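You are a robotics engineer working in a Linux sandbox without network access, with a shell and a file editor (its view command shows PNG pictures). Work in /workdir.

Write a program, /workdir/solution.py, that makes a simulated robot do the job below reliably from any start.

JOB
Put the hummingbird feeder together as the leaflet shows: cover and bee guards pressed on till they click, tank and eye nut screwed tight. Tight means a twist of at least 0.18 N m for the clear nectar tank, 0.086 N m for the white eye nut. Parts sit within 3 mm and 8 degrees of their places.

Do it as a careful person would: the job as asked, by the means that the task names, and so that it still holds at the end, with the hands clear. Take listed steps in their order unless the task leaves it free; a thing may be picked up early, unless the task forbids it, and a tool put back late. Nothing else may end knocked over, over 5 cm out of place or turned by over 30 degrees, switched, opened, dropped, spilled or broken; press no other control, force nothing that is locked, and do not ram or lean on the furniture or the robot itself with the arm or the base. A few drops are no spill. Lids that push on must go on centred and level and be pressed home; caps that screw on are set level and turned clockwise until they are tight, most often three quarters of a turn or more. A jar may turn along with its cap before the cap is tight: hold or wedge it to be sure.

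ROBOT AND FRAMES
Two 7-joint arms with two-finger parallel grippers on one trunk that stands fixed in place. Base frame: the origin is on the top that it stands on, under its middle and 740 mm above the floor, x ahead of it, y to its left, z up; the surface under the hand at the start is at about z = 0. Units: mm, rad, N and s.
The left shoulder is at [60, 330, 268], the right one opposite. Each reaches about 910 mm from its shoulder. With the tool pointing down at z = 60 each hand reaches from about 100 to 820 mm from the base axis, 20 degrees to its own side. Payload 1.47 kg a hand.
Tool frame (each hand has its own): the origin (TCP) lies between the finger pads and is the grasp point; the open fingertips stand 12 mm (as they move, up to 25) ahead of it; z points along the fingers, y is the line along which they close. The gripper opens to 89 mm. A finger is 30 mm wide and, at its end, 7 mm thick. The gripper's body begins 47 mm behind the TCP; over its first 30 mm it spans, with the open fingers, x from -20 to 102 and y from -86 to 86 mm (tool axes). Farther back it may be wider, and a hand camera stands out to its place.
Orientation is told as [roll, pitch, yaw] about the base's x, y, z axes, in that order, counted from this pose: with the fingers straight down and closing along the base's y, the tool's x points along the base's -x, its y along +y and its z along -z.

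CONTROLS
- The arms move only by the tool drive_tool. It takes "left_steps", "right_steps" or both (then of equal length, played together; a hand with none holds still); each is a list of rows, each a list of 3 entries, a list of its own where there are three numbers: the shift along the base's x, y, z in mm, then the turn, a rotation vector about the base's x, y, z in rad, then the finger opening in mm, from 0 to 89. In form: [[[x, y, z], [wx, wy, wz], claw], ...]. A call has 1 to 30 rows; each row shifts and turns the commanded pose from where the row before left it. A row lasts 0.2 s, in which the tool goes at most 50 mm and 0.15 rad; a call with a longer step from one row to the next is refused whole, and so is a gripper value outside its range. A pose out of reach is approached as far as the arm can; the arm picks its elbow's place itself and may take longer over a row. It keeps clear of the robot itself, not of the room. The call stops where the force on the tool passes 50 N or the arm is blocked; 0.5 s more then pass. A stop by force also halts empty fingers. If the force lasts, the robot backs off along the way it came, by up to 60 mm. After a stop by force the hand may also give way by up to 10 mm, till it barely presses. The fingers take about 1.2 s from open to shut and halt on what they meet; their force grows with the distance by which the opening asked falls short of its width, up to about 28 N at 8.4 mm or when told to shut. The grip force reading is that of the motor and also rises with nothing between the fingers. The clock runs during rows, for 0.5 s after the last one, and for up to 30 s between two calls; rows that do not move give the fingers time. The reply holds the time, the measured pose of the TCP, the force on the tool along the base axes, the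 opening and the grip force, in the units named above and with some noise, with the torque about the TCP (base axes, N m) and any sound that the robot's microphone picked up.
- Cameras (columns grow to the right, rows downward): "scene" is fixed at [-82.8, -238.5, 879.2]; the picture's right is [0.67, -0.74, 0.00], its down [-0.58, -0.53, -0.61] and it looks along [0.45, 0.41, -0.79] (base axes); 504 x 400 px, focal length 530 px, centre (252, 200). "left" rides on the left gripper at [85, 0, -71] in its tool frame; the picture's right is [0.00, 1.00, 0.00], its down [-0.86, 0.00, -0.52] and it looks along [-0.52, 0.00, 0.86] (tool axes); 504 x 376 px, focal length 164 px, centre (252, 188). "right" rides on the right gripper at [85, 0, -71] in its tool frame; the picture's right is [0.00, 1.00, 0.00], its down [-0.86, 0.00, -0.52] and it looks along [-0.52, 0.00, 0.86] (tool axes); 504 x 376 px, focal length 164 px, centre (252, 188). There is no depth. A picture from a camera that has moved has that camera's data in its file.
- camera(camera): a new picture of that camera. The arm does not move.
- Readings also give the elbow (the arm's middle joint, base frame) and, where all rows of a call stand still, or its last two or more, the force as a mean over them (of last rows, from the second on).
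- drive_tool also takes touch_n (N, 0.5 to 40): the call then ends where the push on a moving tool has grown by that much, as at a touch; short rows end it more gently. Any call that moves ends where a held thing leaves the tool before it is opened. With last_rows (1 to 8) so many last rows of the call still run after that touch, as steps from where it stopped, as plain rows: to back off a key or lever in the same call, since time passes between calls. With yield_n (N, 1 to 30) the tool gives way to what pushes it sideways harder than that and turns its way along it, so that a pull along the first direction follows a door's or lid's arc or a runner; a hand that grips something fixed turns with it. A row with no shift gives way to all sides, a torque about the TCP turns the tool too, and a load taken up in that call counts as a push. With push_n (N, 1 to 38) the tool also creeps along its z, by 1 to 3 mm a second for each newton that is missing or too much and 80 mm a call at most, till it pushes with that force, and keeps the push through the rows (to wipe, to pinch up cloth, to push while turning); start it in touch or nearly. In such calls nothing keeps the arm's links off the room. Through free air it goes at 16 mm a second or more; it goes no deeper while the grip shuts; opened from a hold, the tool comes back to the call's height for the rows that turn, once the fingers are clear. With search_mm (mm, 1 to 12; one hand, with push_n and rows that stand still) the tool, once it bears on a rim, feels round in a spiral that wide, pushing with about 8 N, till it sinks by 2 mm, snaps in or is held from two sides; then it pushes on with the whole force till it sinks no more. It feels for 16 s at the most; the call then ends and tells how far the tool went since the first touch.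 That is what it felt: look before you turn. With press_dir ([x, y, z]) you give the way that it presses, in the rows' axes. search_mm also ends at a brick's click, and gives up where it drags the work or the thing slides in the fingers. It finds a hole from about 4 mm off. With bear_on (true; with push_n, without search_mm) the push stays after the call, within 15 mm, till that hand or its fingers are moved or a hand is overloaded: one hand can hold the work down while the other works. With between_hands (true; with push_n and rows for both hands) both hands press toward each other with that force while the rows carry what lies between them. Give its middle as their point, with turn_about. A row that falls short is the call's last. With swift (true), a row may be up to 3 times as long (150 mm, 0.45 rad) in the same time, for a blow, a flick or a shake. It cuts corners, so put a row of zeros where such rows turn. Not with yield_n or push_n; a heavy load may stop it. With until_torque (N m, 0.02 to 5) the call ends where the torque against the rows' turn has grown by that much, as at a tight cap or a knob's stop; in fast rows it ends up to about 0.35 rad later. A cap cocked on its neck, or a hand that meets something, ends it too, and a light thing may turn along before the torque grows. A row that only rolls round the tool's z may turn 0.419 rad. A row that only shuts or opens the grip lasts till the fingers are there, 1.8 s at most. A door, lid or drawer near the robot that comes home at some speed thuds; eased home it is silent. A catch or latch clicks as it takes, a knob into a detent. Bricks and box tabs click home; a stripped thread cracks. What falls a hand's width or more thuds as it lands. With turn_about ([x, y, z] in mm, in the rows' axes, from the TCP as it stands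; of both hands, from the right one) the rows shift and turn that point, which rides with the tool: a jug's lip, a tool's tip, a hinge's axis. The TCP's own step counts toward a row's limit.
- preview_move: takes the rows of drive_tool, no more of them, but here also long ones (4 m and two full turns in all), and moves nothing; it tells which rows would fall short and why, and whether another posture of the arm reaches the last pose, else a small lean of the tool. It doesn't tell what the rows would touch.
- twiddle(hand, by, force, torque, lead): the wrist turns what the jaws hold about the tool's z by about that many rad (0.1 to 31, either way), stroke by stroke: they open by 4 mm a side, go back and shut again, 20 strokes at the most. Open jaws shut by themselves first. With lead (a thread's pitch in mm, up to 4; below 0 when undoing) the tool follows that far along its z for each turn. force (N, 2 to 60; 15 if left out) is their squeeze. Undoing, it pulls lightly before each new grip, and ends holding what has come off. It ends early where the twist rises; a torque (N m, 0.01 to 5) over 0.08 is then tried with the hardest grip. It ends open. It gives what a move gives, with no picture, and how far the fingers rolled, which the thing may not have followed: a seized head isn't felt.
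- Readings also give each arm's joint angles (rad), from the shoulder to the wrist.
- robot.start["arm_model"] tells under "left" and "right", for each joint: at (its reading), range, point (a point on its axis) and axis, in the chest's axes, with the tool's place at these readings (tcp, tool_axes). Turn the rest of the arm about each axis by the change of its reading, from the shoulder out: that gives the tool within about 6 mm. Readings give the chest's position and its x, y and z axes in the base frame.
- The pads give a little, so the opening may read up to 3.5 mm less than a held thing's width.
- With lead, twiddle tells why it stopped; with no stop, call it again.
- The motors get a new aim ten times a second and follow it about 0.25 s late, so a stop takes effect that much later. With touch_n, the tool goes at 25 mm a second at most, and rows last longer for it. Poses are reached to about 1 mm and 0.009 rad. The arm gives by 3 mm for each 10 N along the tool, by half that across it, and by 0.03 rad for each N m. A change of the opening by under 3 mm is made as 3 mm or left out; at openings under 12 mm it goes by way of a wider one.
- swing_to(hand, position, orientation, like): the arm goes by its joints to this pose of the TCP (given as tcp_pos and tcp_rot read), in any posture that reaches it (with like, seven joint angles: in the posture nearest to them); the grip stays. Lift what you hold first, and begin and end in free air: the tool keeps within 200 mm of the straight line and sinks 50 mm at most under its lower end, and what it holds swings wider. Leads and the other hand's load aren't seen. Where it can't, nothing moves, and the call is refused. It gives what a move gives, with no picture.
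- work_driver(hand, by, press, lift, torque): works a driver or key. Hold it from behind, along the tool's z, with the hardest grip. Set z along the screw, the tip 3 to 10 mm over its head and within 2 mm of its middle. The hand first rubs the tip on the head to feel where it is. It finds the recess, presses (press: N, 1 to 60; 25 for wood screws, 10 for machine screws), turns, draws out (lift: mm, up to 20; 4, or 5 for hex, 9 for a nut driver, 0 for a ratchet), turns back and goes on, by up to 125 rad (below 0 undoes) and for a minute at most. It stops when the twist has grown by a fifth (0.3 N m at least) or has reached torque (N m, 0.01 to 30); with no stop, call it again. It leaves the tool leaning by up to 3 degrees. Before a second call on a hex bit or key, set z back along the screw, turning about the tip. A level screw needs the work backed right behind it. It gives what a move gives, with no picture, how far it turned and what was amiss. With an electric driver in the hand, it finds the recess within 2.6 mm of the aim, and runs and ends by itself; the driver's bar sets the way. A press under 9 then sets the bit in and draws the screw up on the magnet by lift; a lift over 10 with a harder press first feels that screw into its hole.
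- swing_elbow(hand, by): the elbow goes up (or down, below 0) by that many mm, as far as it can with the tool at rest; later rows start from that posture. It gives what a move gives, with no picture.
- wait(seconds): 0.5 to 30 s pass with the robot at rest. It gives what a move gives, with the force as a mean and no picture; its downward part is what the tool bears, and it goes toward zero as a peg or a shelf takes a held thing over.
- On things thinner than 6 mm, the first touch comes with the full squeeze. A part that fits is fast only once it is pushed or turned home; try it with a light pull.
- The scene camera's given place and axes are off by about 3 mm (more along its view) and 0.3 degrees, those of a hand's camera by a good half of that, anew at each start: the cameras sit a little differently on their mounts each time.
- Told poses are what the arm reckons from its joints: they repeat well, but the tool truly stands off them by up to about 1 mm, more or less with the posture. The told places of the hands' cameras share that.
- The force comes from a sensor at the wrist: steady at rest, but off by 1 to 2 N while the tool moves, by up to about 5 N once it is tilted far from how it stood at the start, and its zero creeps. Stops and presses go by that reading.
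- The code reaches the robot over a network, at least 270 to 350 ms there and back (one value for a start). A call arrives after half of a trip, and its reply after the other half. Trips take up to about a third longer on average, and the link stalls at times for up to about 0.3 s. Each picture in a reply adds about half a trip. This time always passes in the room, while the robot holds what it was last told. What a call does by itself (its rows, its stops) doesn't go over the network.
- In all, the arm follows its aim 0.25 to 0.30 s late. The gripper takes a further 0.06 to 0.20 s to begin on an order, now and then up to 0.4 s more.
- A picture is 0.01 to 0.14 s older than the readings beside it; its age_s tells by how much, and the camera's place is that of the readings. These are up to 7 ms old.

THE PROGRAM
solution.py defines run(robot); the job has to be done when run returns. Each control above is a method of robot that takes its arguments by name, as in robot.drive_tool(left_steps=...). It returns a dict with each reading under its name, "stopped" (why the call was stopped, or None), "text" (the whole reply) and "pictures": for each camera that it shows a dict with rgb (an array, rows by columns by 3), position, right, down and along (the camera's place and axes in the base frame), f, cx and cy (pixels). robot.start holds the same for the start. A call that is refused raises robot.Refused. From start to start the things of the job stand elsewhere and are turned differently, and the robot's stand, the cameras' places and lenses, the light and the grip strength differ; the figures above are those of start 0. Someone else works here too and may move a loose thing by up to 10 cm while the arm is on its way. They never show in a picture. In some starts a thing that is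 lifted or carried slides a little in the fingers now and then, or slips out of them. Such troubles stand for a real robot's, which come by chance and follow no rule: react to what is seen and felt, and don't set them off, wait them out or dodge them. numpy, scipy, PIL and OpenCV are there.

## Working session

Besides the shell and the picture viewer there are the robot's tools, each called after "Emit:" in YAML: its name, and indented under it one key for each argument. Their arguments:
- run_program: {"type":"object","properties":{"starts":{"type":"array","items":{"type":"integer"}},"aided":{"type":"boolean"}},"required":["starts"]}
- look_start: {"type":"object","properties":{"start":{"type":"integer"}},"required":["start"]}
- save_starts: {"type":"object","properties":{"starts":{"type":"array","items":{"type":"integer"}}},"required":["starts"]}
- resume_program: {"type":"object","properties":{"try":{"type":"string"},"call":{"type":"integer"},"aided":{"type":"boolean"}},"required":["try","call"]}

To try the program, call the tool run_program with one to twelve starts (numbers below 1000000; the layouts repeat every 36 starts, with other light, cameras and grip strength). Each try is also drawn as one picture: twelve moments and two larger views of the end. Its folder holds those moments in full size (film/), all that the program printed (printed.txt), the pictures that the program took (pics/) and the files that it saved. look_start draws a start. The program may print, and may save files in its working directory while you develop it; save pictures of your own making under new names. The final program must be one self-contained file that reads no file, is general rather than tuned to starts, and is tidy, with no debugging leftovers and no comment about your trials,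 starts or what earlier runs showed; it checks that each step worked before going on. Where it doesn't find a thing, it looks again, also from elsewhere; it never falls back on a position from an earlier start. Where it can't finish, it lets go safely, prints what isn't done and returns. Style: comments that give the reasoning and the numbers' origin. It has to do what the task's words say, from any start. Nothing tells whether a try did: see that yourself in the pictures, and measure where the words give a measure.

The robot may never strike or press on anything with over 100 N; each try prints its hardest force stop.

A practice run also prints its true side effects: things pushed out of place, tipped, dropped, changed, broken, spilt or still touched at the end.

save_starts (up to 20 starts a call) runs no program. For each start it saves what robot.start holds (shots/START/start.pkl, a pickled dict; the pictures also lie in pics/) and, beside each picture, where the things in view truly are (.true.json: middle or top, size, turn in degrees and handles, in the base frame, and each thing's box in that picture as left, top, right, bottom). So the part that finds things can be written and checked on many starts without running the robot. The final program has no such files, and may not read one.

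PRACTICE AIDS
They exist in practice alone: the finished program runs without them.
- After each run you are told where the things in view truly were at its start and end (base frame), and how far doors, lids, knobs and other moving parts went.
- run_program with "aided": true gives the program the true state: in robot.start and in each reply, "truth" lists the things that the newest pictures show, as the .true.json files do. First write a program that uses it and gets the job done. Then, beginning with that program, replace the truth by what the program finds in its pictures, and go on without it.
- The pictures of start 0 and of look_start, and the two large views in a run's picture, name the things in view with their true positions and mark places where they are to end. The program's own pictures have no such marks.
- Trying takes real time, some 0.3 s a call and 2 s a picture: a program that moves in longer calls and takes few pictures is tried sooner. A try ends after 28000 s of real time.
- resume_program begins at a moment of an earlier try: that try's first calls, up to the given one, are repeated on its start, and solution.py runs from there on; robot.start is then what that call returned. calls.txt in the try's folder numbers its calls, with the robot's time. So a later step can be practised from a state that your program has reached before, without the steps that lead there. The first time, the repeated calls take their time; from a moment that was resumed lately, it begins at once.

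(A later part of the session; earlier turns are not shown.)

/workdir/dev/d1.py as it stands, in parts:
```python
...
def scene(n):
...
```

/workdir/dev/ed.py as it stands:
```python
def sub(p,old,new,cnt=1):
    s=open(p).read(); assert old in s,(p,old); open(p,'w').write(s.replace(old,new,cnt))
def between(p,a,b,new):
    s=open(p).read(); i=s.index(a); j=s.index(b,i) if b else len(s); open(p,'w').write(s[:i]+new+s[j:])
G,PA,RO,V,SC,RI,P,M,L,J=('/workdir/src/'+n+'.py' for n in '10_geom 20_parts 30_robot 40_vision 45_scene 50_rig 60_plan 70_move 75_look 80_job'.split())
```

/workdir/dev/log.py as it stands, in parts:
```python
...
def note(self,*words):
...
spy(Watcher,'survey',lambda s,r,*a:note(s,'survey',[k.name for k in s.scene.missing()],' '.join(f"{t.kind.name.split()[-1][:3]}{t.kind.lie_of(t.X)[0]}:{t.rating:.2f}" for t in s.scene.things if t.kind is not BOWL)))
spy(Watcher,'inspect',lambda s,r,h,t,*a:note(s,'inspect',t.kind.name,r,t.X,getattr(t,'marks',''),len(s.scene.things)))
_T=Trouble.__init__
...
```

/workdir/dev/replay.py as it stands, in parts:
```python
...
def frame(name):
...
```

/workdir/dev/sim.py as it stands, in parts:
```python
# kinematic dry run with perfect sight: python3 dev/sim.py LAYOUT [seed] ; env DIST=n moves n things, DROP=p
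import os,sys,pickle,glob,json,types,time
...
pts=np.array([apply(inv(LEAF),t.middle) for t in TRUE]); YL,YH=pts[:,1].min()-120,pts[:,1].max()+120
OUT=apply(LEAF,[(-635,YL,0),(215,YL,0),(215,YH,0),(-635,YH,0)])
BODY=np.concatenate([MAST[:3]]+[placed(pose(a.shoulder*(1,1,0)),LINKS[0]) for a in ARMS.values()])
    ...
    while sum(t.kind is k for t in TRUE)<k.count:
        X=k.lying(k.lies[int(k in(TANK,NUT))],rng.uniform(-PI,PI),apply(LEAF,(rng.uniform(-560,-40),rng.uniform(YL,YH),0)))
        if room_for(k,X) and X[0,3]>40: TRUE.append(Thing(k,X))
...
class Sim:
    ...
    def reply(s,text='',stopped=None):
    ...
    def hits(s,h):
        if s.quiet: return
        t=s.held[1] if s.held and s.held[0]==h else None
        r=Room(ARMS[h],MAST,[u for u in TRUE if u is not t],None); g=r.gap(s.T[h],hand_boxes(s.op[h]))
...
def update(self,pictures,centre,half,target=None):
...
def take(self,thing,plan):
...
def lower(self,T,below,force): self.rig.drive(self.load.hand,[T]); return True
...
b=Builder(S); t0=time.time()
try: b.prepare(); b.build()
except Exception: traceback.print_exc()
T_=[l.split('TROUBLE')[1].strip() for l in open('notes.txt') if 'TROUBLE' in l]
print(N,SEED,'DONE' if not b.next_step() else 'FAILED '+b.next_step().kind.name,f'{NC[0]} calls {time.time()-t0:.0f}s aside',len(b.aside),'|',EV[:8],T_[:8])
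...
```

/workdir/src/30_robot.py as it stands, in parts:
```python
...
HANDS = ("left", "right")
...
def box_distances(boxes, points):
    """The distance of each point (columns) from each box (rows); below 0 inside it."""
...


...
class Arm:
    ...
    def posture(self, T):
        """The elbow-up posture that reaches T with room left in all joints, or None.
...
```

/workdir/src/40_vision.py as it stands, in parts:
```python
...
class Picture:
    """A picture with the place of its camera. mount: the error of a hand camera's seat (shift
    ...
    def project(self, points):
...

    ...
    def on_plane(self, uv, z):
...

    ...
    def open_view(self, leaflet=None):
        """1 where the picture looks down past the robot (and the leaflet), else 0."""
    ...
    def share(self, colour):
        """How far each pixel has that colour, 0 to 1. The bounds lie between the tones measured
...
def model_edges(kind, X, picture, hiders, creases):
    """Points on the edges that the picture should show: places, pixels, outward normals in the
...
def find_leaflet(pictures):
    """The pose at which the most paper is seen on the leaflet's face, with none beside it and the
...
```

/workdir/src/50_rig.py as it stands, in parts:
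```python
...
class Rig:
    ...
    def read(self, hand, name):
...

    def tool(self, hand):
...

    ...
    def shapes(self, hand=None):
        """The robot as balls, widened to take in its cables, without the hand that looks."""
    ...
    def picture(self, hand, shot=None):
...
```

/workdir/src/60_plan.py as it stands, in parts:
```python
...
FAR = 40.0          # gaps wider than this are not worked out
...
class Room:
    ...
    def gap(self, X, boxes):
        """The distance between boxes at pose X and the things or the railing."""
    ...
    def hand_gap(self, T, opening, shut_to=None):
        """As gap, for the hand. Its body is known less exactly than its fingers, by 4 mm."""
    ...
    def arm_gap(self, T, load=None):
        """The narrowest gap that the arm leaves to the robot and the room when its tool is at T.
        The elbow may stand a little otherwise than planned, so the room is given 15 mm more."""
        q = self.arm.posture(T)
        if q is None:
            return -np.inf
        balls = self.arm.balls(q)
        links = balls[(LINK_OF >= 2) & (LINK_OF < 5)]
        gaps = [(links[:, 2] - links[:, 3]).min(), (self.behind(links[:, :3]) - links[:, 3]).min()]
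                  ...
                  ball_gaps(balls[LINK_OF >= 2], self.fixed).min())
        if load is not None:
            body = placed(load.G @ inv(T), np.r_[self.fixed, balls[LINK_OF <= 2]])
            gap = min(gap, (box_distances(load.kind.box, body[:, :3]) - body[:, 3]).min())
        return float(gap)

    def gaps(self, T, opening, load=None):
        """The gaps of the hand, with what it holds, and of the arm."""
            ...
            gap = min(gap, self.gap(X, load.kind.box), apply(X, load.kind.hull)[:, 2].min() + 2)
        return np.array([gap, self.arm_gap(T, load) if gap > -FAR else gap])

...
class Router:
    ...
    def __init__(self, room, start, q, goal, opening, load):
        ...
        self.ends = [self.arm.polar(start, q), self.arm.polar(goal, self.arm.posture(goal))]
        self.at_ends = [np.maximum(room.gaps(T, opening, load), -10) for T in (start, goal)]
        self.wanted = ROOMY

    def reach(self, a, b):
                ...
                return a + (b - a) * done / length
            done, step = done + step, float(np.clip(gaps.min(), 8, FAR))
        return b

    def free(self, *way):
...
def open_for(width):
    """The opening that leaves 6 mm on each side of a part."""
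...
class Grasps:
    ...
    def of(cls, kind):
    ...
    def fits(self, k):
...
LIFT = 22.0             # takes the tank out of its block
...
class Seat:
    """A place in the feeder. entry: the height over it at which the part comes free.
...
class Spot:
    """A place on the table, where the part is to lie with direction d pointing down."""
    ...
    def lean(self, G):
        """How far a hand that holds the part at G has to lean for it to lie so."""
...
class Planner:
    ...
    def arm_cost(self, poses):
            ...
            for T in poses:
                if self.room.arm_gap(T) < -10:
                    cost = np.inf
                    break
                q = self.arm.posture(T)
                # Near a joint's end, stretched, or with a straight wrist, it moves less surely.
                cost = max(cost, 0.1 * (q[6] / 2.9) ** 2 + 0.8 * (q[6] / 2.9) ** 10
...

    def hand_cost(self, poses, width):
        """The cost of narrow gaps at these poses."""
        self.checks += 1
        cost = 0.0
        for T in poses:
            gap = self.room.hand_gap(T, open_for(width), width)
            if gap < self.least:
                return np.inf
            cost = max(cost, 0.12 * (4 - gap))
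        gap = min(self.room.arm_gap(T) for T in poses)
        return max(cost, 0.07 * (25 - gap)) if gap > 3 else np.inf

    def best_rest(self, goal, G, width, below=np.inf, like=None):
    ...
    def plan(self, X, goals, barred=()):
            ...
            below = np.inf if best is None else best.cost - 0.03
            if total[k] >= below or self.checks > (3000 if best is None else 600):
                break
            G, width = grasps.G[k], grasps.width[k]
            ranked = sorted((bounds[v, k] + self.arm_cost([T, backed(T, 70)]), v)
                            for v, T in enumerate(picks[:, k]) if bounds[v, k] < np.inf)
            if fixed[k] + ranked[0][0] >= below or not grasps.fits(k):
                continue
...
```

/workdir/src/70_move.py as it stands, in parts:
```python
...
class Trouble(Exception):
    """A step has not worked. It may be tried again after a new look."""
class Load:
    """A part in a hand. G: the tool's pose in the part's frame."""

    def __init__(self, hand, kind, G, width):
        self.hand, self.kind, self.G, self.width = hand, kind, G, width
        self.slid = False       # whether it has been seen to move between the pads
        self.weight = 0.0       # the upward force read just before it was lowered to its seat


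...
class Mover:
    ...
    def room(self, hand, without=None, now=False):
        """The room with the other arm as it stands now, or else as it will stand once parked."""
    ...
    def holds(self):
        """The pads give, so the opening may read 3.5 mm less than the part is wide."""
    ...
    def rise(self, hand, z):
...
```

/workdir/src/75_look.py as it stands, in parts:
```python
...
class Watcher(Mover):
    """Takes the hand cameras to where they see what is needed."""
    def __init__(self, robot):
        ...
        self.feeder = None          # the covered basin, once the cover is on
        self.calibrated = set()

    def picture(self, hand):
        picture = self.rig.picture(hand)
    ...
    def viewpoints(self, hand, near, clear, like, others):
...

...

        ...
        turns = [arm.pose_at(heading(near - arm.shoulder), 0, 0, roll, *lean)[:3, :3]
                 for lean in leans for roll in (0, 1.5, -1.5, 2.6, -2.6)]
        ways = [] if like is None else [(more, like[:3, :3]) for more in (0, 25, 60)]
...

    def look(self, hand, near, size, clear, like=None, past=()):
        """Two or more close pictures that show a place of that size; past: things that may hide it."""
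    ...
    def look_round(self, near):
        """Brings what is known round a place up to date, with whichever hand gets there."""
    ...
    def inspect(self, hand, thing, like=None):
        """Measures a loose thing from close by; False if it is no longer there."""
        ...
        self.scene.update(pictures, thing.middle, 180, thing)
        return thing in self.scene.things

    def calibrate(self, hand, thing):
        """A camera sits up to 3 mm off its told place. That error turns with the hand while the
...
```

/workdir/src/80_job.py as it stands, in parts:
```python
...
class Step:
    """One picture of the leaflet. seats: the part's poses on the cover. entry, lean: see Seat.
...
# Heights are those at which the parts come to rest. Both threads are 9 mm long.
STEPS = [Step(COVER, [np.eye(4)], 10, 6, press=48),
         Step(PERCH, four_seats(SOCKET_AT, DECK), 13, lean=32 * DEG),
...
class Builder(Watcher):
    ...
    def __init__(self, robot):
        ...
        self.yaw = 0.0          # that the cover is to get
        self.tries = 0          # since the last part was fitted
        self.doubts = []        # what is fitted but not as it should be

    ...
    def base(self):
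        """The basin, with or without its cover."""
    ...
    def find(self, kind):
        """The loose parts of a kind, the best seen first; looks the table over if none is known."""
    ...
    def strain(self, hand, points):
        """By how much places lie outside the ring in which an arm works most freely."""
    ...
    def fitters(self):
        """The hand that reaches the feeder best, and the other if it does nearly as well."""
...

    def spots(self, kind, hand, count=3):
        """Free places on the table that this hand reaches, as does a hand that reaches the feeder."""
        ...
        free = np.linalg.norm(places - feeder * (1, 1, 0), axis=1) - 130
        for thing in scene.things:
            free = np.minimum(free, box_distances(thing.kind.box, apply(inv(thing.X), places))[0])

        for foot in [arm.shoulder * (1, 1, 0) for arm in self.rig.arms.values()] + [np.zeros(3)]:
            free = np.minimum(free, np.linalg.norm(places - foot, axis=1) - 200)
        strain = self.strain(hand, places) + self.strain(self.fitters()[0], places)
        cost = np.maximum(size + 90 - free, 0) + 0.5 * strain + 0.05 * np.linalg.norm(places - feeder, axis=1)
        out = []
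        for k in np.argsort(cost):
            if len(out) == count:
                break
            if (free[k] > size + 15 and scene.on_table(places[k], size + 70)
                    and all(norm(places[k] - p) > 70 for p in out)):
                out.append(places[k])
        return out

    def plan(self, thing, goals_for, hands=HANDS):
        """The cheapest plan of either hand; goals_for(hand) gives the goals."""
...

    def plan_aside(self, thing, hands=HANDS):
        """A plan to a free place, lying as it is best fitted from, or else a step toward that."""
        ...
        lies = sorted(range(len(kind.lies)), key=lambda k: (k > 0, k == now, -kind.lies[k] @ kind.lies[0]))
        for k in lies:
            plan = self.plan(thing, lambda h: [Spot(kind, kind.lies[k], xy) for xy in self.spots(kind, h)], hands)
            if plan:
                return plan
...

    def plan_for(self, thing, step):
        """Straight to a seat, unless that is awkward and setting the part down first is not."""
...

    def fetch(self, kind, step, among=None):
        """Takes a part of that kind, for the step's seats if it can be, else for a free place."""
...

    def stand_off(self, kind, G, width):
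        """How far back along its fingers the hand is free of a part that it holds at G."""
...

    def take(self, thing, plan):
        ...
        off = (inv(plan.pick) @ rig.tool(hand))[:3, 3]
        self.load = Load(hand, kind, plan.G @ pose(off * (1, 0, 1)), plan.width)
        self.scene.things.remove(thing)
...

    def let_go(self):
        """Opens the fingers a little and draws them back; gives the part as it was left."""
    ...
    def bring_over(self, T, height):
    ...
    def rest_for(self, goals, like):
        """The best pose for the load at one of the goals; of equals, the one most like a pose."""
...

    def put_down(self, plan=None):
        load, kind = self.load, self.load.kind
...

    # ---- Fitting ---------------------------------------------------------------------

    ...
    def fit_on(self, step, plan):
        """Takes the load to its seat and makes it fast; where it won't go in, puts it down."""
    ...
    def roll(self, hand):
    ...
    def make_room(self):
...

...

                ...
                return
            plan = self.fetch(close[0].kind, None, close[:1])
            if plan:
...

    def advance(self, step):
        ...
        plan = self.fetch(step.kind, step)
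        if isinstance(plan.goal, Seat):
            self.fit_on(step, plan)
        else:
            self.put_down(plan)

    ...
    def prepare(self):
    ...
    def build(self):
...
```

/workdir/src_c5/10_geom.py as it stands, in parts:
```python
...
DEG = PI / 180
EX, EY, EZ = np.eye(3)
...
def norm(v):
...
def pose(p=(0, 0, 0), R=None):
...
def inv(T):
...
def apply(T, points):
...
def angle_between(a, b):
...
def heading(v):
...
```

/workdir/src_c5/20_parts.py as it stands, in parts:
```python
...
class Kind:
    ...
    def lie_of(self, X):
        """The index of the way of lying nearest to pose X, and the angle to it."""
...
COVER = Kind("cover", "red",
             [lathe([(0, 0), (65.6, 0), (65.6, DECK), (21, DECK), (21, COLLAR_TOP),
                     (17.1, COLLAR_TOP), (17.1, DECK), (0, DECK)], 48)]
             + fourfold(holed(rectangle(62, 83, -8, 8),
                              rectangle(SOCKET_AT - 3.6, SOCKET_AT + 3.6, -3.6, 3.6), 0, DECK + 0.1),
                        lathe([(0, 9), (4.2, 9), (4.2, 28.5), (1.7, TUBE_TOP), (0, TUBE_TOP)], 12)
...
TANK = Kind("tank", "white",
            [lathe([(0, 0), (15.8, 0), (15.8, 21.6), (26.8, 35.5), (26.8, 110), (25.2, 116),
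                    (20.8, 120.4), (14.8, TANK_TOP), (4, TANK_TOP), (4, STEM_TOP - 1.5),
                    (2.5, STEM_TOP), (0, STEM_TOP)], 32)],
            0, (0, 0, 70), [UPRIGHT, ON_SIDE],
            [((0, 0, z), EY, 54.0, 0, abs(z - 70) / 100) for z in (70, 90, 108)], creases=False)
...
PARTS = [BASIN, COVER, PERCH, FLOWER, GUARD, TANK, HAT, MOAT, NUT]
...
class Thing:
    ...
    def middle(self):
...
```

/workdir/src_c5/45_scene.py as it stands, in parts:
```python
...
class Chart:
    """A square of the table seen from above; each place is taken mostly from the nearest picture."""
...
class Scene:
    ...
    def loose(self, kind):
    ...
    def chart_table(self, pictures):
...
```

```bash
cd /workdir && cat > /tmp/e.py <<'E'
exec(open('dev/ed.py').read())
sub(P,"self.at_ends = [np.maximum(room.gaps(T, opening, load), -10) for T in (start, goal)]","self.at_ends = [room.gaps(T, opening, load) for T in (start, goal)]")
sub(P,"        return np.array([gap, self.arm_gap(T, load) if gap > -FAR else gap])","        return np.clip((gap, self.arm_gap(T, load)), -10, FAR)")
sub(P,"float(np.clip(gaps.min(), 8, FAR))","max(gaps.min(), 8.0)")
between(J,"        strain = self.strain(hand, places) +","    def plan(self, thing,","""        strain = self.strain(hand, places) + self.strain(self.fitters()[0], places)
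        cost = np.maximum(size + 90 - free, 0) + 0.5 * strain + 0.05 * np.linalg.norm(places - feeder, axis=1)
        out = []
        for margin, k in itertools.product((70, 25), np.argsort(cost)):     # from the table's edge
            if len(out) == count:
                break
            if (free[k] > size + 12 and scene.on_table(places[k], size + margin)
                    and all(norm(places[k] - p) > 70 for p in out)):
                out.append(places[k])
        return out

""")
sub(J,"def spots(self, kind, hand, count=3):","def spots(self, kind, hand, count):")
sub(J,"""        for k in lies:
            plan = self.plan(thing, lambda h: [Spot(kind, kind.lies[k], xy) for xy in self.spots(kind, h)], hands)
""","""        for count, k in itertools.product((3, 10), lies):
            plan = self.plan(thing, lambda h: [Spot(kind, kind.lies[k], xy) for xy in self.spots(kind, h, count)])
""")
sub(J,"def plan_aside(self, thing, hands=HANDS):","def plan_aside(self, thing):")
sub(J,"self.load = Load(hand, kind, plan.G @ pose(off * (1, 0, 1)), plan.width)","self.load = Load(hand, kind, plan.G @ pose(off * (1, 0, 1)), plan.width, thing.X)")
sub(M,"""G: the tool's pose in the part's frame.\"\"\"

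    def __init__(self, hand, kind, G, width):
        self.hand, self.kind, self.G, self.width = hand, kind, G, width
""","""G: the tool's pose in the part's frame. origin: where it lay.\"\"\"

    def __init__(self, hand, kind, G, width, origin):
        self.hand, self.kind, self.G, self.width, self.origin = hand, kind, G, width, origin
""")
between(J,"    def put_down(self, plan=None):","    # ---- Fitting","""    def free_rest(self):
        \"\"\"Where the load can be left: lying as well as this grip allows, or else where it lay.\"\"\"
        load, kind = self.load, self.load.kind
        places = self.spots(kind, load.hand, 8)
        lies = sorted(kind.lies, key=lambda d: Spot(kind, d, (0, 0)).lean(load.G) - (d is kind.lies[0]))
        back = [Seat(kind, load.origin, LIFT, twins=False)]
        for goals in [[Spot(kind, d, xy) for xy in places] for d in lies] + [back]:
            rest, goal = self.rest_for(goals, None)
            if rest is not None:
                return rest, goal
        raise Trouble(f"there is no place for the {kind.name}")

    def put_down(self, plan=None):
        \"\"\"Sets the load down, once a look has shown that the place is still free.\"\"\"
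        load, kind = self.load, self.load.kind
        for attempt in range(3):
            rest, goal = self.free_rest() if attempt or plan is None else (plan.rest, plan.goal)
            near, T = apply(rest, kind.middle), rest @ load.G
            pictures = self.look(load.hand, near * (1, 1, 0), 20, T[2, 3] + 60, T)
            self.scene.update(pictures, near, 150)
            rest, goal = self.rest_for([goal], rest)
            if rest is not None and (isinstance(goal, Seat) or self.room(load.hand).gap(rest, kind.box) > 5):
                drop = apply(rest, kind.hull)[:, 2].min()
                self.bring_over(rest @ load.G, goal.entry)
                self.lower(rest @ load.G, 0 if drop > 0.2 else 5, 3)
                return self.let_go()
        raise Trouble(f"the {kind.name} could not be set down")

""")
sub(J,"""        if load is not None:
            place = rig.tool(load.hand)[:3, 3]
            if not self.holds():
                self.load, self.lost = None, place
            self.rise(load.hand, place[2] + 30)
""","""        if load is not None and not self.holds():
            self.load, self.lost = None, rig.tool(load.hand)[:3, 3]
""")
sub('dev/sim.py',"OUT=apply(","m=(YL+YH)/2; YL,YH=min(YL,m-700),max(YH,m+700)\nOUT=apply(")
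sub('dev/sim.py',"        if s.quiet: return\n","        if s.quiet or (SEATING[0] and TARGET[0] and TARGET[0].kind is TANK and norm(s.T[h][:2,3]-TARGET[0].X[:2,3])<10): return\n")
sub('dev/sim.py',"rng.uniform(YL,YH),0)))","rng.uniform(YL+100,YH-100),0)))")
E
python3 /tmp/e.py; python3 dev/sim.py 10 2>&1 | grep -v ^Trouble & python3 -m cProfile -o /tmp/prof dev/sim.py 12 2>&1 | grep -v ^Trouble; wait; python3 -c "
import pstats; pstats.Stats('/tmp/prof').sort_stats('cumtime').print_stats(45)" | cut -c1-130 | sed -n '7,52p'
```

```text
10 0 FAILED cover 59 calls 12s aside 1 | [] ['there is no way to take the cover', 'there is no way to take the cover', 'there is no way to take the cover', 'there is no way to take the cover', 'there is no way to take the cover', 'there is no way to take the cover', 'there is no way to take the cover', 'there is no way to take the cover']
12 0 FAILED bee guard 521 calls 112s aside 2 | [] ['there is no way to take the bee guard', 'there is no way to take the bee guard', 'there is no way to take the bee guard', 'there is no way to take the bee guard', 'there is no way to take the bee guard', 'there is no way to take the bee guard', 'there is no way to take the bee guard', 'there is no way to take the bee guard']

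   ncalls  tottime  percall  cumtime  percall filename:lineno(function)
    388/1    0.003    0.000  113.804  113.804 {built-in method builtins.exec}
        1    0.001    0.001  113.804  113.804 dev/sim.py:1(<module>)
        1    0.000    0.000  110.355  110.355 /workdir/src/80_job.py:525(build)
       21    0.001    0.000  110.186    5.247 /workdir/dev/log.py:70(adv)
       21    0.000    0.000  110.185    5.247 /workdir/src/80_job.py:481(advance)
       21    0.001    0.000  102.096    4.862 /workdir/src/80_job.py:153(fetch)
  294/223    0.000    0.000   93.556    0.420 {built-in method builtins.next}
       70    0.000    0.000   93.500    1.336 /workdir/src/80_job.py:161(<genexpr>)
       87    0.000    0.000   93.500    1.075 /workdir/src/80_job.py:160(<genexpr>)
       44    0.001    0.000   93.500    2.125 /workdir/src/80_job.py:143(plan_for)
      114    0.007    0.000   93.494    0.820 /workdir/src/80_job.py:121(plan)
      184    0.989    0.005   91.944    0.500 /workdir/src/60_plan.py:370(plan)
    91921    0.727    0.000   79.890    0.001 /workdir/src/60_plan.py:45(arm_gap)
   362124    1.571    0.000   77.729    0.000 /workdir/src/60_plan.py:317(arm_cost)
1556537/254747    0.654    0.000   70.423    0.000 {built-in method builtins.sorted}
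   373761    0.609    0.000   70.218    0.000 /workdir/src/60_plan.py:388(<genexpr>)
       19    0.001    0.000   67.294    3.542 /workdir/src/80_job.py:132(plan_aside)
    99831    1.559    0.000   65.278    0.001 /workdir/src/30_robot.py:186(posture)
    99831   17.623    0.000   52.484    0.001 /workdir/src/30_robot.py:132(postures)
     1992    0.054    0.000   18.136    0.009 /workdir/src/60_plan.py:346(best_rest)
      164    0.007    0.000   13.080    0.080 /workdir/src/70_move.py:133(follow_route)
      161    0.002    0.000   12.926    0.080 /workdir/src/70_move.py:118(visit)
    81601    4.799    0.000   11.927    0.000 /workdir/src/30_robot.py:97(ball_gaps)
       46    0.005    0.000   11.514    0.250 /workdir/src/75_look.py:100(look)
     7022    0.021    0.000   11.103    0.002 /workdir/src/60_plan.py:334(hand_cost)
   100491    1.252    0.000   11.019    0.000 /workdir/src/30_robot.py:174(swivel)
  1159287    9.782    0.000    9.782    0.000 {method 'reduce' of 'numpy.ufunc' objects}
    31376    0.233    0.000    8.607    0.000 /workdir/src/30_robot.py:129(balls)
      521    0.016    0.000    7.803    0.015 /workdir/dev/log.py:12(call)
      384    0.054    0.000    7.533    0.020 dev/sim.py:61(walk)
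       12    0.001    0.000    7.432    0.619 /workdir/src/80_job.py:285(fit_on)
143810/137386    0.053    0.000    6.657    0.000 {built-in method builtins.min}
   324267    2.725    0.000    6.592    0.000 /workdir/src/30_robot.py:58(about_y)
    41535    0.871    0.000    6.558    0.000 /workdir/src/30_robot.py:117(frames)
     4764    0.006    0.000    6.305    0.001 /workdir/src/60_plan.py:343(<genexpr>)
  151/103    0.002    0.000    6.168    0.060 /workdir/dev/log.py:44(g)
    13917    0.351    0.000    6.072    0.000 /workdir/src/60_plan.py:27(gap)
    11002    0.058    0.000    5.836    0.001 /workdir/src/60_plan.py:39(hand_gap)
```

```bash
cd /workdir && X='
t=b.scene.loose(COVER)[0]; room=b.room("left",t); arm=room.arm; g=Grasps.of(COVER)
print(b.fitters(),b.spots(COVER,"left",10),OUT.round())
pl=Planner(room,"left",COVER); print(pl.plan(t.X,[Spot(COVER,COVER.lies[0],xy) for xy in b.spots(COVER,"left",10)]),pl.checks)
' python3 dev/sim.py 10 2>&1 | grep -v ^Trouble | tail -6 & X='
for t in b.scene.loose(GUARD):
  print(t.middle)
  for h in HANDS:
    room=b.room(h,t); arm=room.arm; res=[]
    for lean in (0,.2,.4,.6,.8,1.):
      for roll in (0,1.57,-1.57,2.8):
        T=backed(pose(t.middle,arm.pose_at(heading(t.middle-arm.shoulder),0,0,roll,0,lean)[:3,:3]),15); res.append((lean,roll,round(max(room.arm_gap(T),-99)),round(max(room.arm_gap(shifted(T,22*EZ)),-99)),round(max(room.arm_gap(backed(T,70)),-99))))
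    print(h,norm((t.middle-arm.shoulder)[:2]),[r for r in res if r[2]>-99])
' python3 dev/sim.py 12 2>&1 | grep -v ^Trouble | tail -6; wait
```

```text
                            ~~~~^^^^^^^^^^^^^^^^^
  File "<string>", line 4, in <module>
  File "/workdir/src/60_plan.py", line 381, in plan
    fixed = grasps.cost + goals[0].bound(grasps)
                          ~~~~~^^^
IndexError: list index out of range
12 0 FAILED bee guard 521 calls 77s aside 2 | [] ['there is no way to take the bee guard', 'there is no way to take the bee guard', 'there is no way to take the bee guard', 'there is no way to take the bee guard', 'there is no way to take the bee guard', 'there is no way to take the bee guard', 'there is no way to take the bee guard', 'there is no way to take the bee guard']
[ 101.  -415.     7.8]
left 746.1218466175616 []
right 94.32820362966741 [(0.6, 0, 21, 19, 55), (0.6, 1.57, -21, -24, 21), (0.6, -1.57, -21, -24, 21), (0.6, 2.8, -1, 1, 37), (0.8, 0, 23, 22, 67), (0.8, 1.57, -14, -16, 38), (0.8, -1.57, -14, -16, 38), (0.8, 2.8, 15, 19, 45), (1.0, 0, 24, 24, 78), (1.0, 1.57, -6, -7, 54), (1.0, -1.57, -6, -7, 54), (1.0, 2.8, 19, 23, 76)]
```

```bash
cd /workdir && cat > /tmp/e.py <<'E'
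exec(open('dev/ed.py').read())
sub(J,"def spots(self, kind, hand, count):","def spots(self, kind, hand, count, without=None):")
sub(J,"""        for thing in scene.things:
            free = np.minimum(free, box_distances(thing.kind.box, apply(inv(thing.X), places))[0])

""","""        for thing in scene.things:
            if thing is not without:
                free = np.minimum(free, box_distances(thing.kind.box, apply(inv(thing.X), places))[0])
""")
sub(J,"self.spots(kind, h, count)]","self.spots(kind, h, count, thing)]")
sub(J,"Step(COVER, [np.eye(4)], 10, 6, press=48)","Step(COVER, [np.eye(4)], 10, 6, lean=40 * DEG, press=48)")
sub('dev/sim.py',"try: b.prepare(); b.build()","try:\n    b.prepare()\n    if not os.environ.get('NB'): b.build()")
E
python3 /tmp/e.py; NB=1 X='
t=min(b.scene.loose(GUARD),key=lambda t:norm(t.middle-(101,-415,0))); room=b.room("right",t); arm=room.arm; g=Grasps.of(GUARD)
import collections; C=collections.Counter()
for k in range(len(g.G)):
    if not .5<lean_of(g.G[k])<MAX_LEAN or not g.fits(k): continue
    for S_ in GUARD.spins(24):
        T=t.X@S_@g.G[k]; a=room.arm_gap(T)
        if a>3: C[round(lean_of(T)/DEG),round(max(-99,room.hand_gap(T,28,16))),round(room.arm_gap(shifted(T,22*EZ)))>3]+=1
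print(C); print([(u.kind.name,u.middle.round()) for u in room.things if norm(u.middle-t.middle)<250])
sp=b.spots(GUARD,"right",3); pl=Planner(room,"right",GUARD); print(sp,fmt(pl.plan(t.X,[Spot(GUARD,GUARD.lies[0],xy) for xy in sp])),pl.checks)
' python3 dev/sim.py 12 2>&1 | grep -v ^Trouble | tail -3
```

```text
Counter({(53, -99, True): 282, (45, -99, True): 268, (38, -99, True): 230, (30, -99, True): 140, (45, -99, False): 20, (53, -99, False): 16, (38, -99, False): 16, (38, -7, True): 8, (38, -8, True): 6, (38, -6, True): 4, (30, -99, False): 4, (38, -8, False): 2})
[('flower', array([ 313., -344.,    6.])), ('bee guard', array([ 157., -307.,    8.])), ('tank', array([ 126., -475.,   27.])), ('eye nut', array([  92., -171.,    9.]))]
[array([380., 120.,   0.]), array([ 400., -760.,    0.]), array([ 440., -500.,    0.])] None 46
```

```bash
cd /workdir && cat > /tmp/e.py <<'E'
exec(open('dev/ed.py').read())
between(J,"    def fetch(self, kind, step, among=None):","    def stand_off(",'''    def fetch(self, kind, step, only=None):
        """Takes a part of that kind, for the step's seats if it can be, else for a free place.
        Gives the plan; None if the only part that was wanted has gone."""
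        thing, looked = only, {}
        for _ in range(8):
            if thing in self.scene.things and (thing is only or thing in looked):
                things = [thing]
            elif only is not None:
                return None
            else:       # those nearest to the feeder would be in the way later
                things = self.find(kind)[:kind.count]
                things.sort(key=lambda t: norm(t.middle - self.base().middle))
            plans = ((t, self.plan_for(t, step)) for t in things)
            thing, plan = next(((t, p) for t, p in plans if p), (things[0], None))
            self.note("plan", kind.name, thing.X, plan)
            if plan is None:
                if looked.get(thing) == "afresh":
                    return self.fetch_neighbour(thing, step)
                looked[thing], thing.range = "afresh", np.inf       # its pose may be mistaken
                self.look_round(thing.middle)
            elif isinstance(plan.goal, Seat) and plan.hand not in self.calibrated:
                self.calibrate(plan.hand, self.base())
            elif looked.get(thing) == plan.hand:
                self.take(thing, plan)
                return plan
            else:
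                before = thing.middle
                self.inspect(plan.hand, thing, plan.pick)
                looked[thing] = plan.hand if norm(thing.middle - before) < 25 else None
        raise Trouble(f"the {kind.name} could not be taken")

    def fetch_neighbour(self, thing, step):
        """Where the hand can't get at a part, it clears away the nearest other one."""
        def distance(t):
            return box_distances(t.kind.box, apply(inv(t.X), thing.middle[None]))[0, 0]

        near = [t for kind in PARTS[1:] for t in self.scene.loose(kind) if t is not thing and distance(t) < 130]
        neighbour = step and next((t for t in sorted(near, key=distance) if self.plan_aside(t)), None)
        if not neighbour:
            raise Trouble(f"there is no way to take the {thing.kind.name}")
        return self.fetch(neighbour.kind, None, neighbour)

''')
sub(J,"self.fetch(close[0].kind, None, close[:1])","self.fetch(close[0].kind, None, close[0])")
sub(J,"""        if isinstance(plan.goal, Seat):
            self.fit_on(step, plan)
        else:
""","""        if plan and isinstance(plan.goal, Seat):
            self.fit_on(step, plan)
        elif plan:
""")
sub(J,"""        self.tries = 0          # since the last part was fitted
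""","")
sub(L,"""        self.calibrated = set()
""","""        self.calibrated = set()
        self.tries = 0              # since the last part was fitted; each looks from another side
""")
sub(L,"for roll in (0, 1.5, -1.5, 2.6, -2.6)]","for roll in np.roll((0, 1.5, -1.5, 2.6, -2.6), 1 - self.tries)]")
sub(L,"""\"\"\"Measures a loose thing from close by; False if it is no longer there.\"\"\"""","""\"\"\"Measures a loose thing from close by; forgets it if it is no longer there.\"\"\"""")
sub(L,"""        return thing in self.scene.things
""","")
sub('dev/log.py',"t.kind.name,r,t.X","t.kind.name,t in s.scene.things,t.X")
sub(P,"""            G, width = grasps.G[k], grasps.width[k]
""","""            if not grasps.fits(k):
                continue
            G, width = grasps.G[k], grasps.width[k]
""")
sub(P," >= below or not grasps.fits(k):"," >= below:")
sub(P,"""                if self.room.arm_gap(T) < -10:
                    cost = np.inf
                    break
                q = self.arm.posture(T)
""","""                q = self.arm.posture(T)
                if q is None:
                    cost = np.inf
                    break
""")
sub(P,"""        self.checks += 1
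        cost = 0.0
        for T in poses:
            gap = self.room.hand_gap(T, open_for(width), width)
            if gap < self.least:
                return np.inf
            cost = max(cost, 0.12 * (4 - gap))
        gap = min(self.room.arm_gap(T) for T in poses)
        return max(cost, 0.07 * (25 - gap)) if gap > 3 else np.inf
""","""        self.checks += 1
        cost = 0.0
        for T in poses:
            gap = self.room.hand_gap(T, open_for(width), width)
            arm_gap = self.room.arm_gap(T) if gap >= self.least else 0
            if arm_gap < 3:
                return np.inf
            cost = max(cost, 0.12 * (4 - gap), 0.07 * (25 - arm_gap))
        return cost
""")
sub(P,"(3000 if best is None else 600)","(5000 if best is None else 600)")
E
python3 /tmp/e.py; cat > dev/all.sh <<'E'
#!/bin/sh
# dev/all.sh SEED layouts...   -> /tmp/sim/all_SEED.txt
cd /workdir; s=$1; shift; : > /tmp/sim/all_$s.txt
echo "$@" | tr ' ' '\n' | xargs -P ${PAR:-2} -I{} sh -c "timeout 1500 python3 dev/sim.py {} $s 2>&1 | grep -v ^Trouble | tail -4 | cut -c1-420 >> /tmp/sim/all_$s.txt"
E
chmod +x dev/all.sh; (dev/all.sh 0 10 12 5 6 7 11 14 15 17 33 18 20 > /dev/null 2>&1 &) ; cut -c1-250 runs/028_start5/notes.txt | head -14; grep -n "dri\|swi" runs/028_start5/log.txt | head -24 | cut -c1-110
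```

```text
#50 67s survey ['cover', 'tank', 'rain hat', 'ant moat', 'eye nut', 'wooden block'] bar0:0.70 bas0:0.77 flo0:0.73 flo0:0.71 flo1:0.70 flo1:0.66 per0:0.70 per0:0.64 per0:0.62 per0:0.58 gua0:0.66 gua0:0.66 gua1:0.58 gua1:0.46
#50 67s ===== cover try 1
#94 106s survey ['cover', 'tank', 'rain hat', 'ant moat', 'eye nut', 'wooden block'] bar0:0.70 bas0:0.77 flo0:0.73 flo0:0.71 flo1:0.70 flo1:0.66 per0:0.70 per0:0.64 per0:0.62 per0:0.58 gua0:0.66 gua0:0.66 gua1:0.58 gua1:0.46
#139 147s survey ['cover', 'tank', 'rain hat', 'ant moat', 'eye nut', 'wooden block'] bar0:0.70 bas0:0.77 flo0:0.73 flo0:0.71 flo1:0.70 flo1:0.66 per0:0.70 per0:0.64 per0:0.62 per0:0.58 gua0:0.66 gua0:0.66 gua1:0.58 gua1:0.46
#187 188s survey ['cover', 'tank', 'rain hat', 'ant moat', 'eye nut', 'wooden block'] bar0:0.70 bas0:0.77 flo0:0.73 flo0:0.71 flo1:0.70 flo1:0.66 per0:0.70 per0:0.64 per0:0.62 per0:0.58 gua0:0.66 gua0:0.66 gua1:0.58 gua1:0.46
#187 188s TROUBLE no tank is to be found
#187 188s ===== cover try 2
#226 224s survey [] bar0:0.70 bas0:0.77 flo0:0.73 flo0:0.71 flo1:0.70 flo1:0.66 per0:0.70 per0:0.64 per0:0.62 per0:0.58 gua0:0.66 gua0:0.66 gua1:0.58 gua1:0.46 blo0:0.67 hat0:0.90 cov0:0.71 nut1:0.77 tan1:0.74 moa2:0.44
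#226 238s plan perch [364.  111.7  10.3] yaw 102.1 tilt 20.8 left Spot cost 0.59 w 13.0 lean 2>2 to [328. 767.  12.]
#234 257s inspect perch True [364.8 112.9   8.8] yaw 102.0 tilt 20.7 (0.83, 0.99, 2) 20
#234 270s plan perch [364.8 112.9   8.8] yaw 102.0 tilt 20.7 left Spot cost 0.39 w 13.0 lean 2>2 to [328. 767.  12.]
#250 291s held perch [ 2.63 -0.83 -3.51] [-0.07  0.49 -2.54] moved 1.70 found 0.53 0.90
#254 296s plan cover [297.2 467.   -1.2] yaw 1.6 tilt 0.4 left Seat cost 0.50 w 42.0 lean 0>0 to [374. 220.  13.]
#271 313s mount left [ 0.41  1.45 -2.75 -1.71  1.15 -0.23] 0.85 5 [372.1 219.6  -0.2] yaw 0.5 tilt 0.1
1:1 dri l 2  p [446.5, 459.3, 350.3] r [ 0. -0.  0.] F [-0.2, -0.5, 0.2] Tz 0.0 op 88.9 sw 22 q7 2.571 
2:2 dri l 8  p [446.5, 459.8, 349.4] r [-0.    0.   -1.02] F [-0.1, -0.2, 0.2] Tz 0.0 op 88.9 sw 16 q7 1.614 
3:3 dri r 1  p [390.4, 33.1, 350.0] r [0. 0. 0.] F [0.0, 0.2, 0.0] Tz -0.01 op 88.9 sw 0 q7 -2.306 
4:4 dri r 4  p [390.4, 33.2, 349.9] r [ 0.    0.   -0.51] F [0.0, -0.2, 0.0] Tz 0.0 op 88.9 sw 0 q7 -1.796 
6:6 dri r 29  p [260.3, -676.9, 350.1] r [-0.    0.    2.09] F [0.0, 0.3, 0.1] Tz -0.02 op 88.9 sw 17 q7 0.194
8:8 dri l 13  p [278.2, 641.5, 300.6] r [ 0.    0.   -2.18] F [-0.3, -0.1, 0.4] Tz 0.0 op 88.9 sw 4 q7 -0.051 
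11:11 dri l 7  p [369.6, 772.5, 299.8] r [ 0.01  0.49 -2.18] F [-0.7, -0.4, 0.2] Tz -0.02 op 88.9 sw 1 q7 -0.0
14:14 dri l 16  p [598.3, 376.7, 300.0] r [-0.    0.5  -3.06] F [-0.2, 0.3, 0.1] Tz -0.02 op 88.9 sw 6 q7 -0.1
17:17 dri l 5  p [438.2, 363.3, 300.3] r [ 0.    0.   -3.05] F [0.0, -0.5, 0.0] Tz 0.01 op 88.9 sw 14 q7 -0.17
20:20 dri l 12  p [328.9, 61.6, 299.4] r [-0.   -0.    2.36] F [0.0, -0.2, 0.0] Tz 0.0 op 88.9 sw 29 q7 -0.34 
21:21 swi l 0 {'by': 400} p [328.5, 61.4, 300.0] r [-0.   -0.    2.36] F [-0.2, -0.1, 0.1] Tz 0.0 op 88.9 sw 1
24:24 dri l 5  p [441.9, -52.0, 299.8] r [0.   0.49 2.35] F [0.2, -0.3, -0.4] Tz 0.01 op 88.9 sw 6 q7 -0.134 
27:27 dri l 30  p [308.3, 656.5, 349.6] r [-0.    0.04 -2.22] F [-0.1, -0.2, 0.2] Tz 0.0 op 88.9 sw -4 q7 0.04
28:28 dri l 2  p [260.4, 677.5, 349.6] r [ 0.    0.01 -2.09] F [0.5, -0.1, -0.4] Tz 0.02 op 88.9 sw -6 q7 0.06
29:29 dri r 3  p [277.6, -641.3, 299.5] r [ 0.   -0.    2.19] F [0.0, 0.3, 0.0] Tz 0.0 op 88.9 sw 18 q7 0.211 
32:32 dri r 7  p [369.6, -772.3, 301.1] r [0.   0.49 2.18] F [0.3, 0.2, -0.1] Tz -0.06 op 88.9 sw 7 q7 0.143 
35:35 dri r 16  p [598.7, -376.7, 298.9] r [0.   0.5  3.06] F [-0.3, 0.0, 0.0] Tz 0.04 op 88.9 sw 2 q7 0.049 
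38:38 dri r 7  p [438.5, -363.2, 300.7] r [-0.    0.01  3.05] F [0.3, 0.2, -0.3] Tz 0.0 op 88.9 sw 8 q7 0.098 
41:41 dri r 12  p [328.5, -60.8, 300.4] r [-0.   -0.01 -2.36] F [0.0, 0.0, 0.0] Tz 0.0 op 88.9 sw -3 q7 -0.04 
44:44 dri r 7  p [442.2, 50.9, 299.3] r [ 0.    0.5  -2.36] F [-0.4, 0.2, -0.2] Tz 0.05 op 88.9 sw -1 q7 -0.02
47:47 dri r 18  p [340.6, -329.6, 249.2] r [-0.   -0.   -3.14] F [0.0, -0.1, 0.1] Tz 0.0 op 88.9 sw 11 q7 0.12
49:49 dri r 3  p [427.4, -329.3, 251.0] r [0.01 0.   3.14] F [0.0, 0.1, -0.3] Tz 0.0 op 88.9 sw 6 q7 0.096 
54:52 dri r 17  p [258.9, -677.0, 349.9] r [-0.01  0.    2.1 ] F [0.0, 0.0, -0.1] Tz 0.0 op 88.9 sw 19 q7 0.20
55:53 dri l 2  p [277.9, 641.3, 299.9] r [-0.    0.   -2.19] F [-0.7, 0.5, 0.5] Tz -0.01 op 88.9 sw -5 q7 0.06
```

```bash
cd /workdir && cat > dev/rec.py <<'E'
# load(run) -> rig, {call: Picture}
import os,glob,pickle,types,time,sys
os.environ['OMP_NUM_THREADS']='1'
for f in sorted(glob.glob('/workdir/src/*.py')): exec(compile(open(f).read(),f,'exec'))
np.set_printoptions(precision=2,suppress=True,linewidth=170)
def unpack(r):
    r=dict(r); r['pictures']={k:dict(v,rgb=cv2.imdecode(v['rgb'],1)) for k,v in r['pictures'].items()}; return r
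def load(run,lo=0,hi=10**9):
    f=open(f'/workdir/runs/{run}/record.pkl','rb'); w=Watcher(types.SimpleNamespace(start=unpack(pickle.load(f)))); rig=w.rig; n=0; P={}
    w.find_leaflet()
    while n<hi:
        try: c,r=pickle.load(f)
        except EOFError: break
        n+=1
        if isinstance(r,str): continue
        rig.reply.update({k:v for k,v in r.items() if k!='pictures'})
        if c=='camera' and n>=lo:
            (h,s),=unpack(r)['pictures'].items(); P[n]=rig.picture(h,s) if h!='scene' else Picture(s,rig.shapes())
    return w,P
def show(X): return f"{X[:3,3].round(1)} yaw {heading(X[:3,0])/DEG:.0f} tilt {angle_between(X[:3,2],EZ)/DEG:.0f}"
def overlay(pics,items,path='v/a.png',size=300,zoom=1.3):
    tiles=[]; h=size//2
    for p in pics:
        kind,X=items[0]; c=p.project(apply(X,kind.middle)); d=(apply(X,kind.middle)-p.eye)@p.axes[:,2]; s=h/(max(kind.radius,22)/d*p.f*zoom)
        M=np.array([[s,0,h-s*c[0]],[0,s,h-s*c[1]]]); im=cv2.warpAffine(p.rgb,M,(size,size),flags=cv2.INTER_CUBIC); im=(np.clip(im/255,0,1)**.7*255).astype(np.uint8)
        for kind,X in items:
            _,uv,_,o=model_edges(kind,X,p,[],kind.creases)
            for (u,v),oo in zip(uv*s+M[:,2],o):
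                if 0<=u<size-1 and 0<=v<size-1: im[int(v+.5),int(u+.5)]=(0,255,255) if oo else (255,0,255)
        tiles.append(im)
    im=np.concatenate(tiles,1)[...,::-1]
    if path: cv2.imwrite(path,im)
    return im
def brief(S): return ' '.join(f"{t.kind.name.split()[-1][:3]}{t.kind.lie_of(t.X)[0]}:{t.rating:.2f}" for t in S.things)
E
cat > /tmp/t.py <<'E'
exec(open('dev/rec.py').read())
tiles=[]
for run in ('028_start5','028_start1','028_start7','028_start10','028_start12','028_start14'):
    w,P=load(run,0,46); pics=list(P.values()); S=w.scene
    chart=Chart(pics,S.leaflet,(350,0),1000,8.0); g=chart.of(lambda p:p.share('table'))
    rgb=np.stack([chart.of(lambda p:p.rgb[...,k].copy()) for k in range(3)],-1)
    S.chart_table(pics); im=np.concatenate([rgb,np.repeat(g[...,None]*255,3,2)],1).clip(0,255).astype(np.uint8).copy()
    cv2.polylines(im,[((S.outline-(350-1000,-1000))/8).astype(np.int32)],True,(255,0,255))
    tiles.append(im)
cv2.imwrite('v/a.png',np.r_[np.concatenate(tiles[:3],1),np.concatenate(tiles[3:],1)][...,::-1])
E
python3 /tmp/t.py
```

```text
(no output)
```

View /workdir/v/a.png

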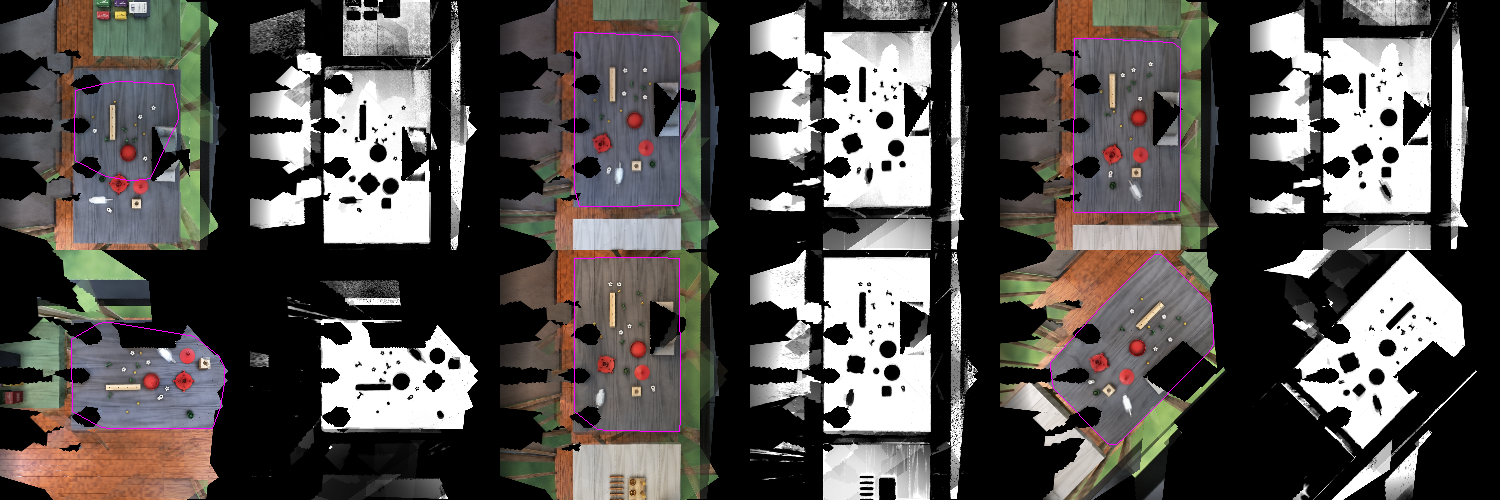

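```bash
cd /workdir && cat > /tmp/t.py <<'E'
exec(open('dev/rec.py').read())
for run in ('028_start5','028_start12'):
    w,P=load(run,0,330); S=w.scene
    out=[]
    for n,p in P.items():
        if 46<n<225 and run[-1]=='5': continue
        u,v=np.meshgrid(np.arange(0,504,3),np.arange(0,376,3)); xy=p.on_plane(np.stack([u,v],-1),0); 
        m=(p.open_view()[::3,::3]>0); rgb=p.rgb[::3,::3]+6; g=m&(rgb.min(2)>.75*rgb.max(2))&(rgb.max(2)<215)
        near=(xy[...,0]>50)&(xy[...,0]<650)&(abs(xy[...,1])<450)
        out.append(f"{n}{'LR'[int(p.mount is w.rig.mounts['right'])]} {np.median(rgb[g],0).astype(int)} {np.median(rgb[g&near],0).astype(int) if (g&near).sum()>100 else ''}")
    print('; '.join(out[:28]))
E
python3 /tmp/t.py; cat /tmp/sim/all_0.txt
```

```text
9L [115 119 132] [107 110 121]; 12L [114 118 131] [188 177 168]; 15L [115 118 128] [111 113 122]; 18L [112 115 127] [104 105 114]; 22L [ 97  98 106] [ 93  95 103]; 25L [105 109 113] [106 108 118]; 30R [101 118 112] [102 111 126]; 33R [ 92 115 100] [100 109 121]; 36R [81 94 90] [ 89  97 108]; 39R [ 94 105 109] [ 93 101 113]; 42R [ 90  97 107] [ 89  97 109]; 45R [ 87  94 105] [ 82  89 100]; 226R [ 85  92 103] [80 87 97]; 232L [106 107 115] [106 107 115]; 234L [104 104 111] [103 104 111]; 248L [112 118 133] [127 130 145]; 250L [116 122 138] [127 131 147]; 258L [103 104 114] [102 104 113]; 261L [102 103 113] [100 102 111]; 264L [101 102 110] [100 101 109]; 268L [ 91  93 102] [ 91  93 101]; 271L [116 120 133] [115 119 132]; 274L [103 106 118] [ 98 101 111]; 276L [124 129 144] [118 120 131]; 286L [109 113 127] [106 110 124]; 288L [113 117 131] [110 114 127]; 291L [102 106 117] [ 99 102 112]; 293L [106 110 123] [101 104 115]
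10L [185 181 172] [100  99  99]; 13L [195 187 174] [102 101 101]; 16L [101  99  98] [107 105 104]; 19L [111 108 107] [104 102 101]; 22L [100  98  97] [99 98 98]; 25L [101  99  97] [102 100  98]; 30R [120 108  99] [111 100  93]; 33R [108  97  89] ; 36R [118 107  97] [126 114 106]; 39R [126 114 106] [122 112 105]; 42R [118 109 102] [117 108 102]; 45R [111 103  99] [114 106 101]; 51L [103 102 101] [102 101 102]; 53L [95 93 93] [94 93 93]; 59R [113 103  96] [113 103  96]; 62R [116 106 100] [115 106 100]; 65R [110 100  94] [107  98  92]; 68R [113 102  95] [112 101  94]; 71R [115 105  99] [115 105  98]; 75R [109 102  98] [108 101  97]; 77R [104  98  94] [104  97  94]; 87R [116 104  96] [113 102  94]; 89R [119 108 101] [117 107 100]; 100R [119 108 100] [117 107  99]; 102R [114 104  97] [112 102  96]; 105R [112 102  96] [112 102  96]; 107R [105  95  87] [105  95  87]; 117R [123 112 105] [121 110 104]
```

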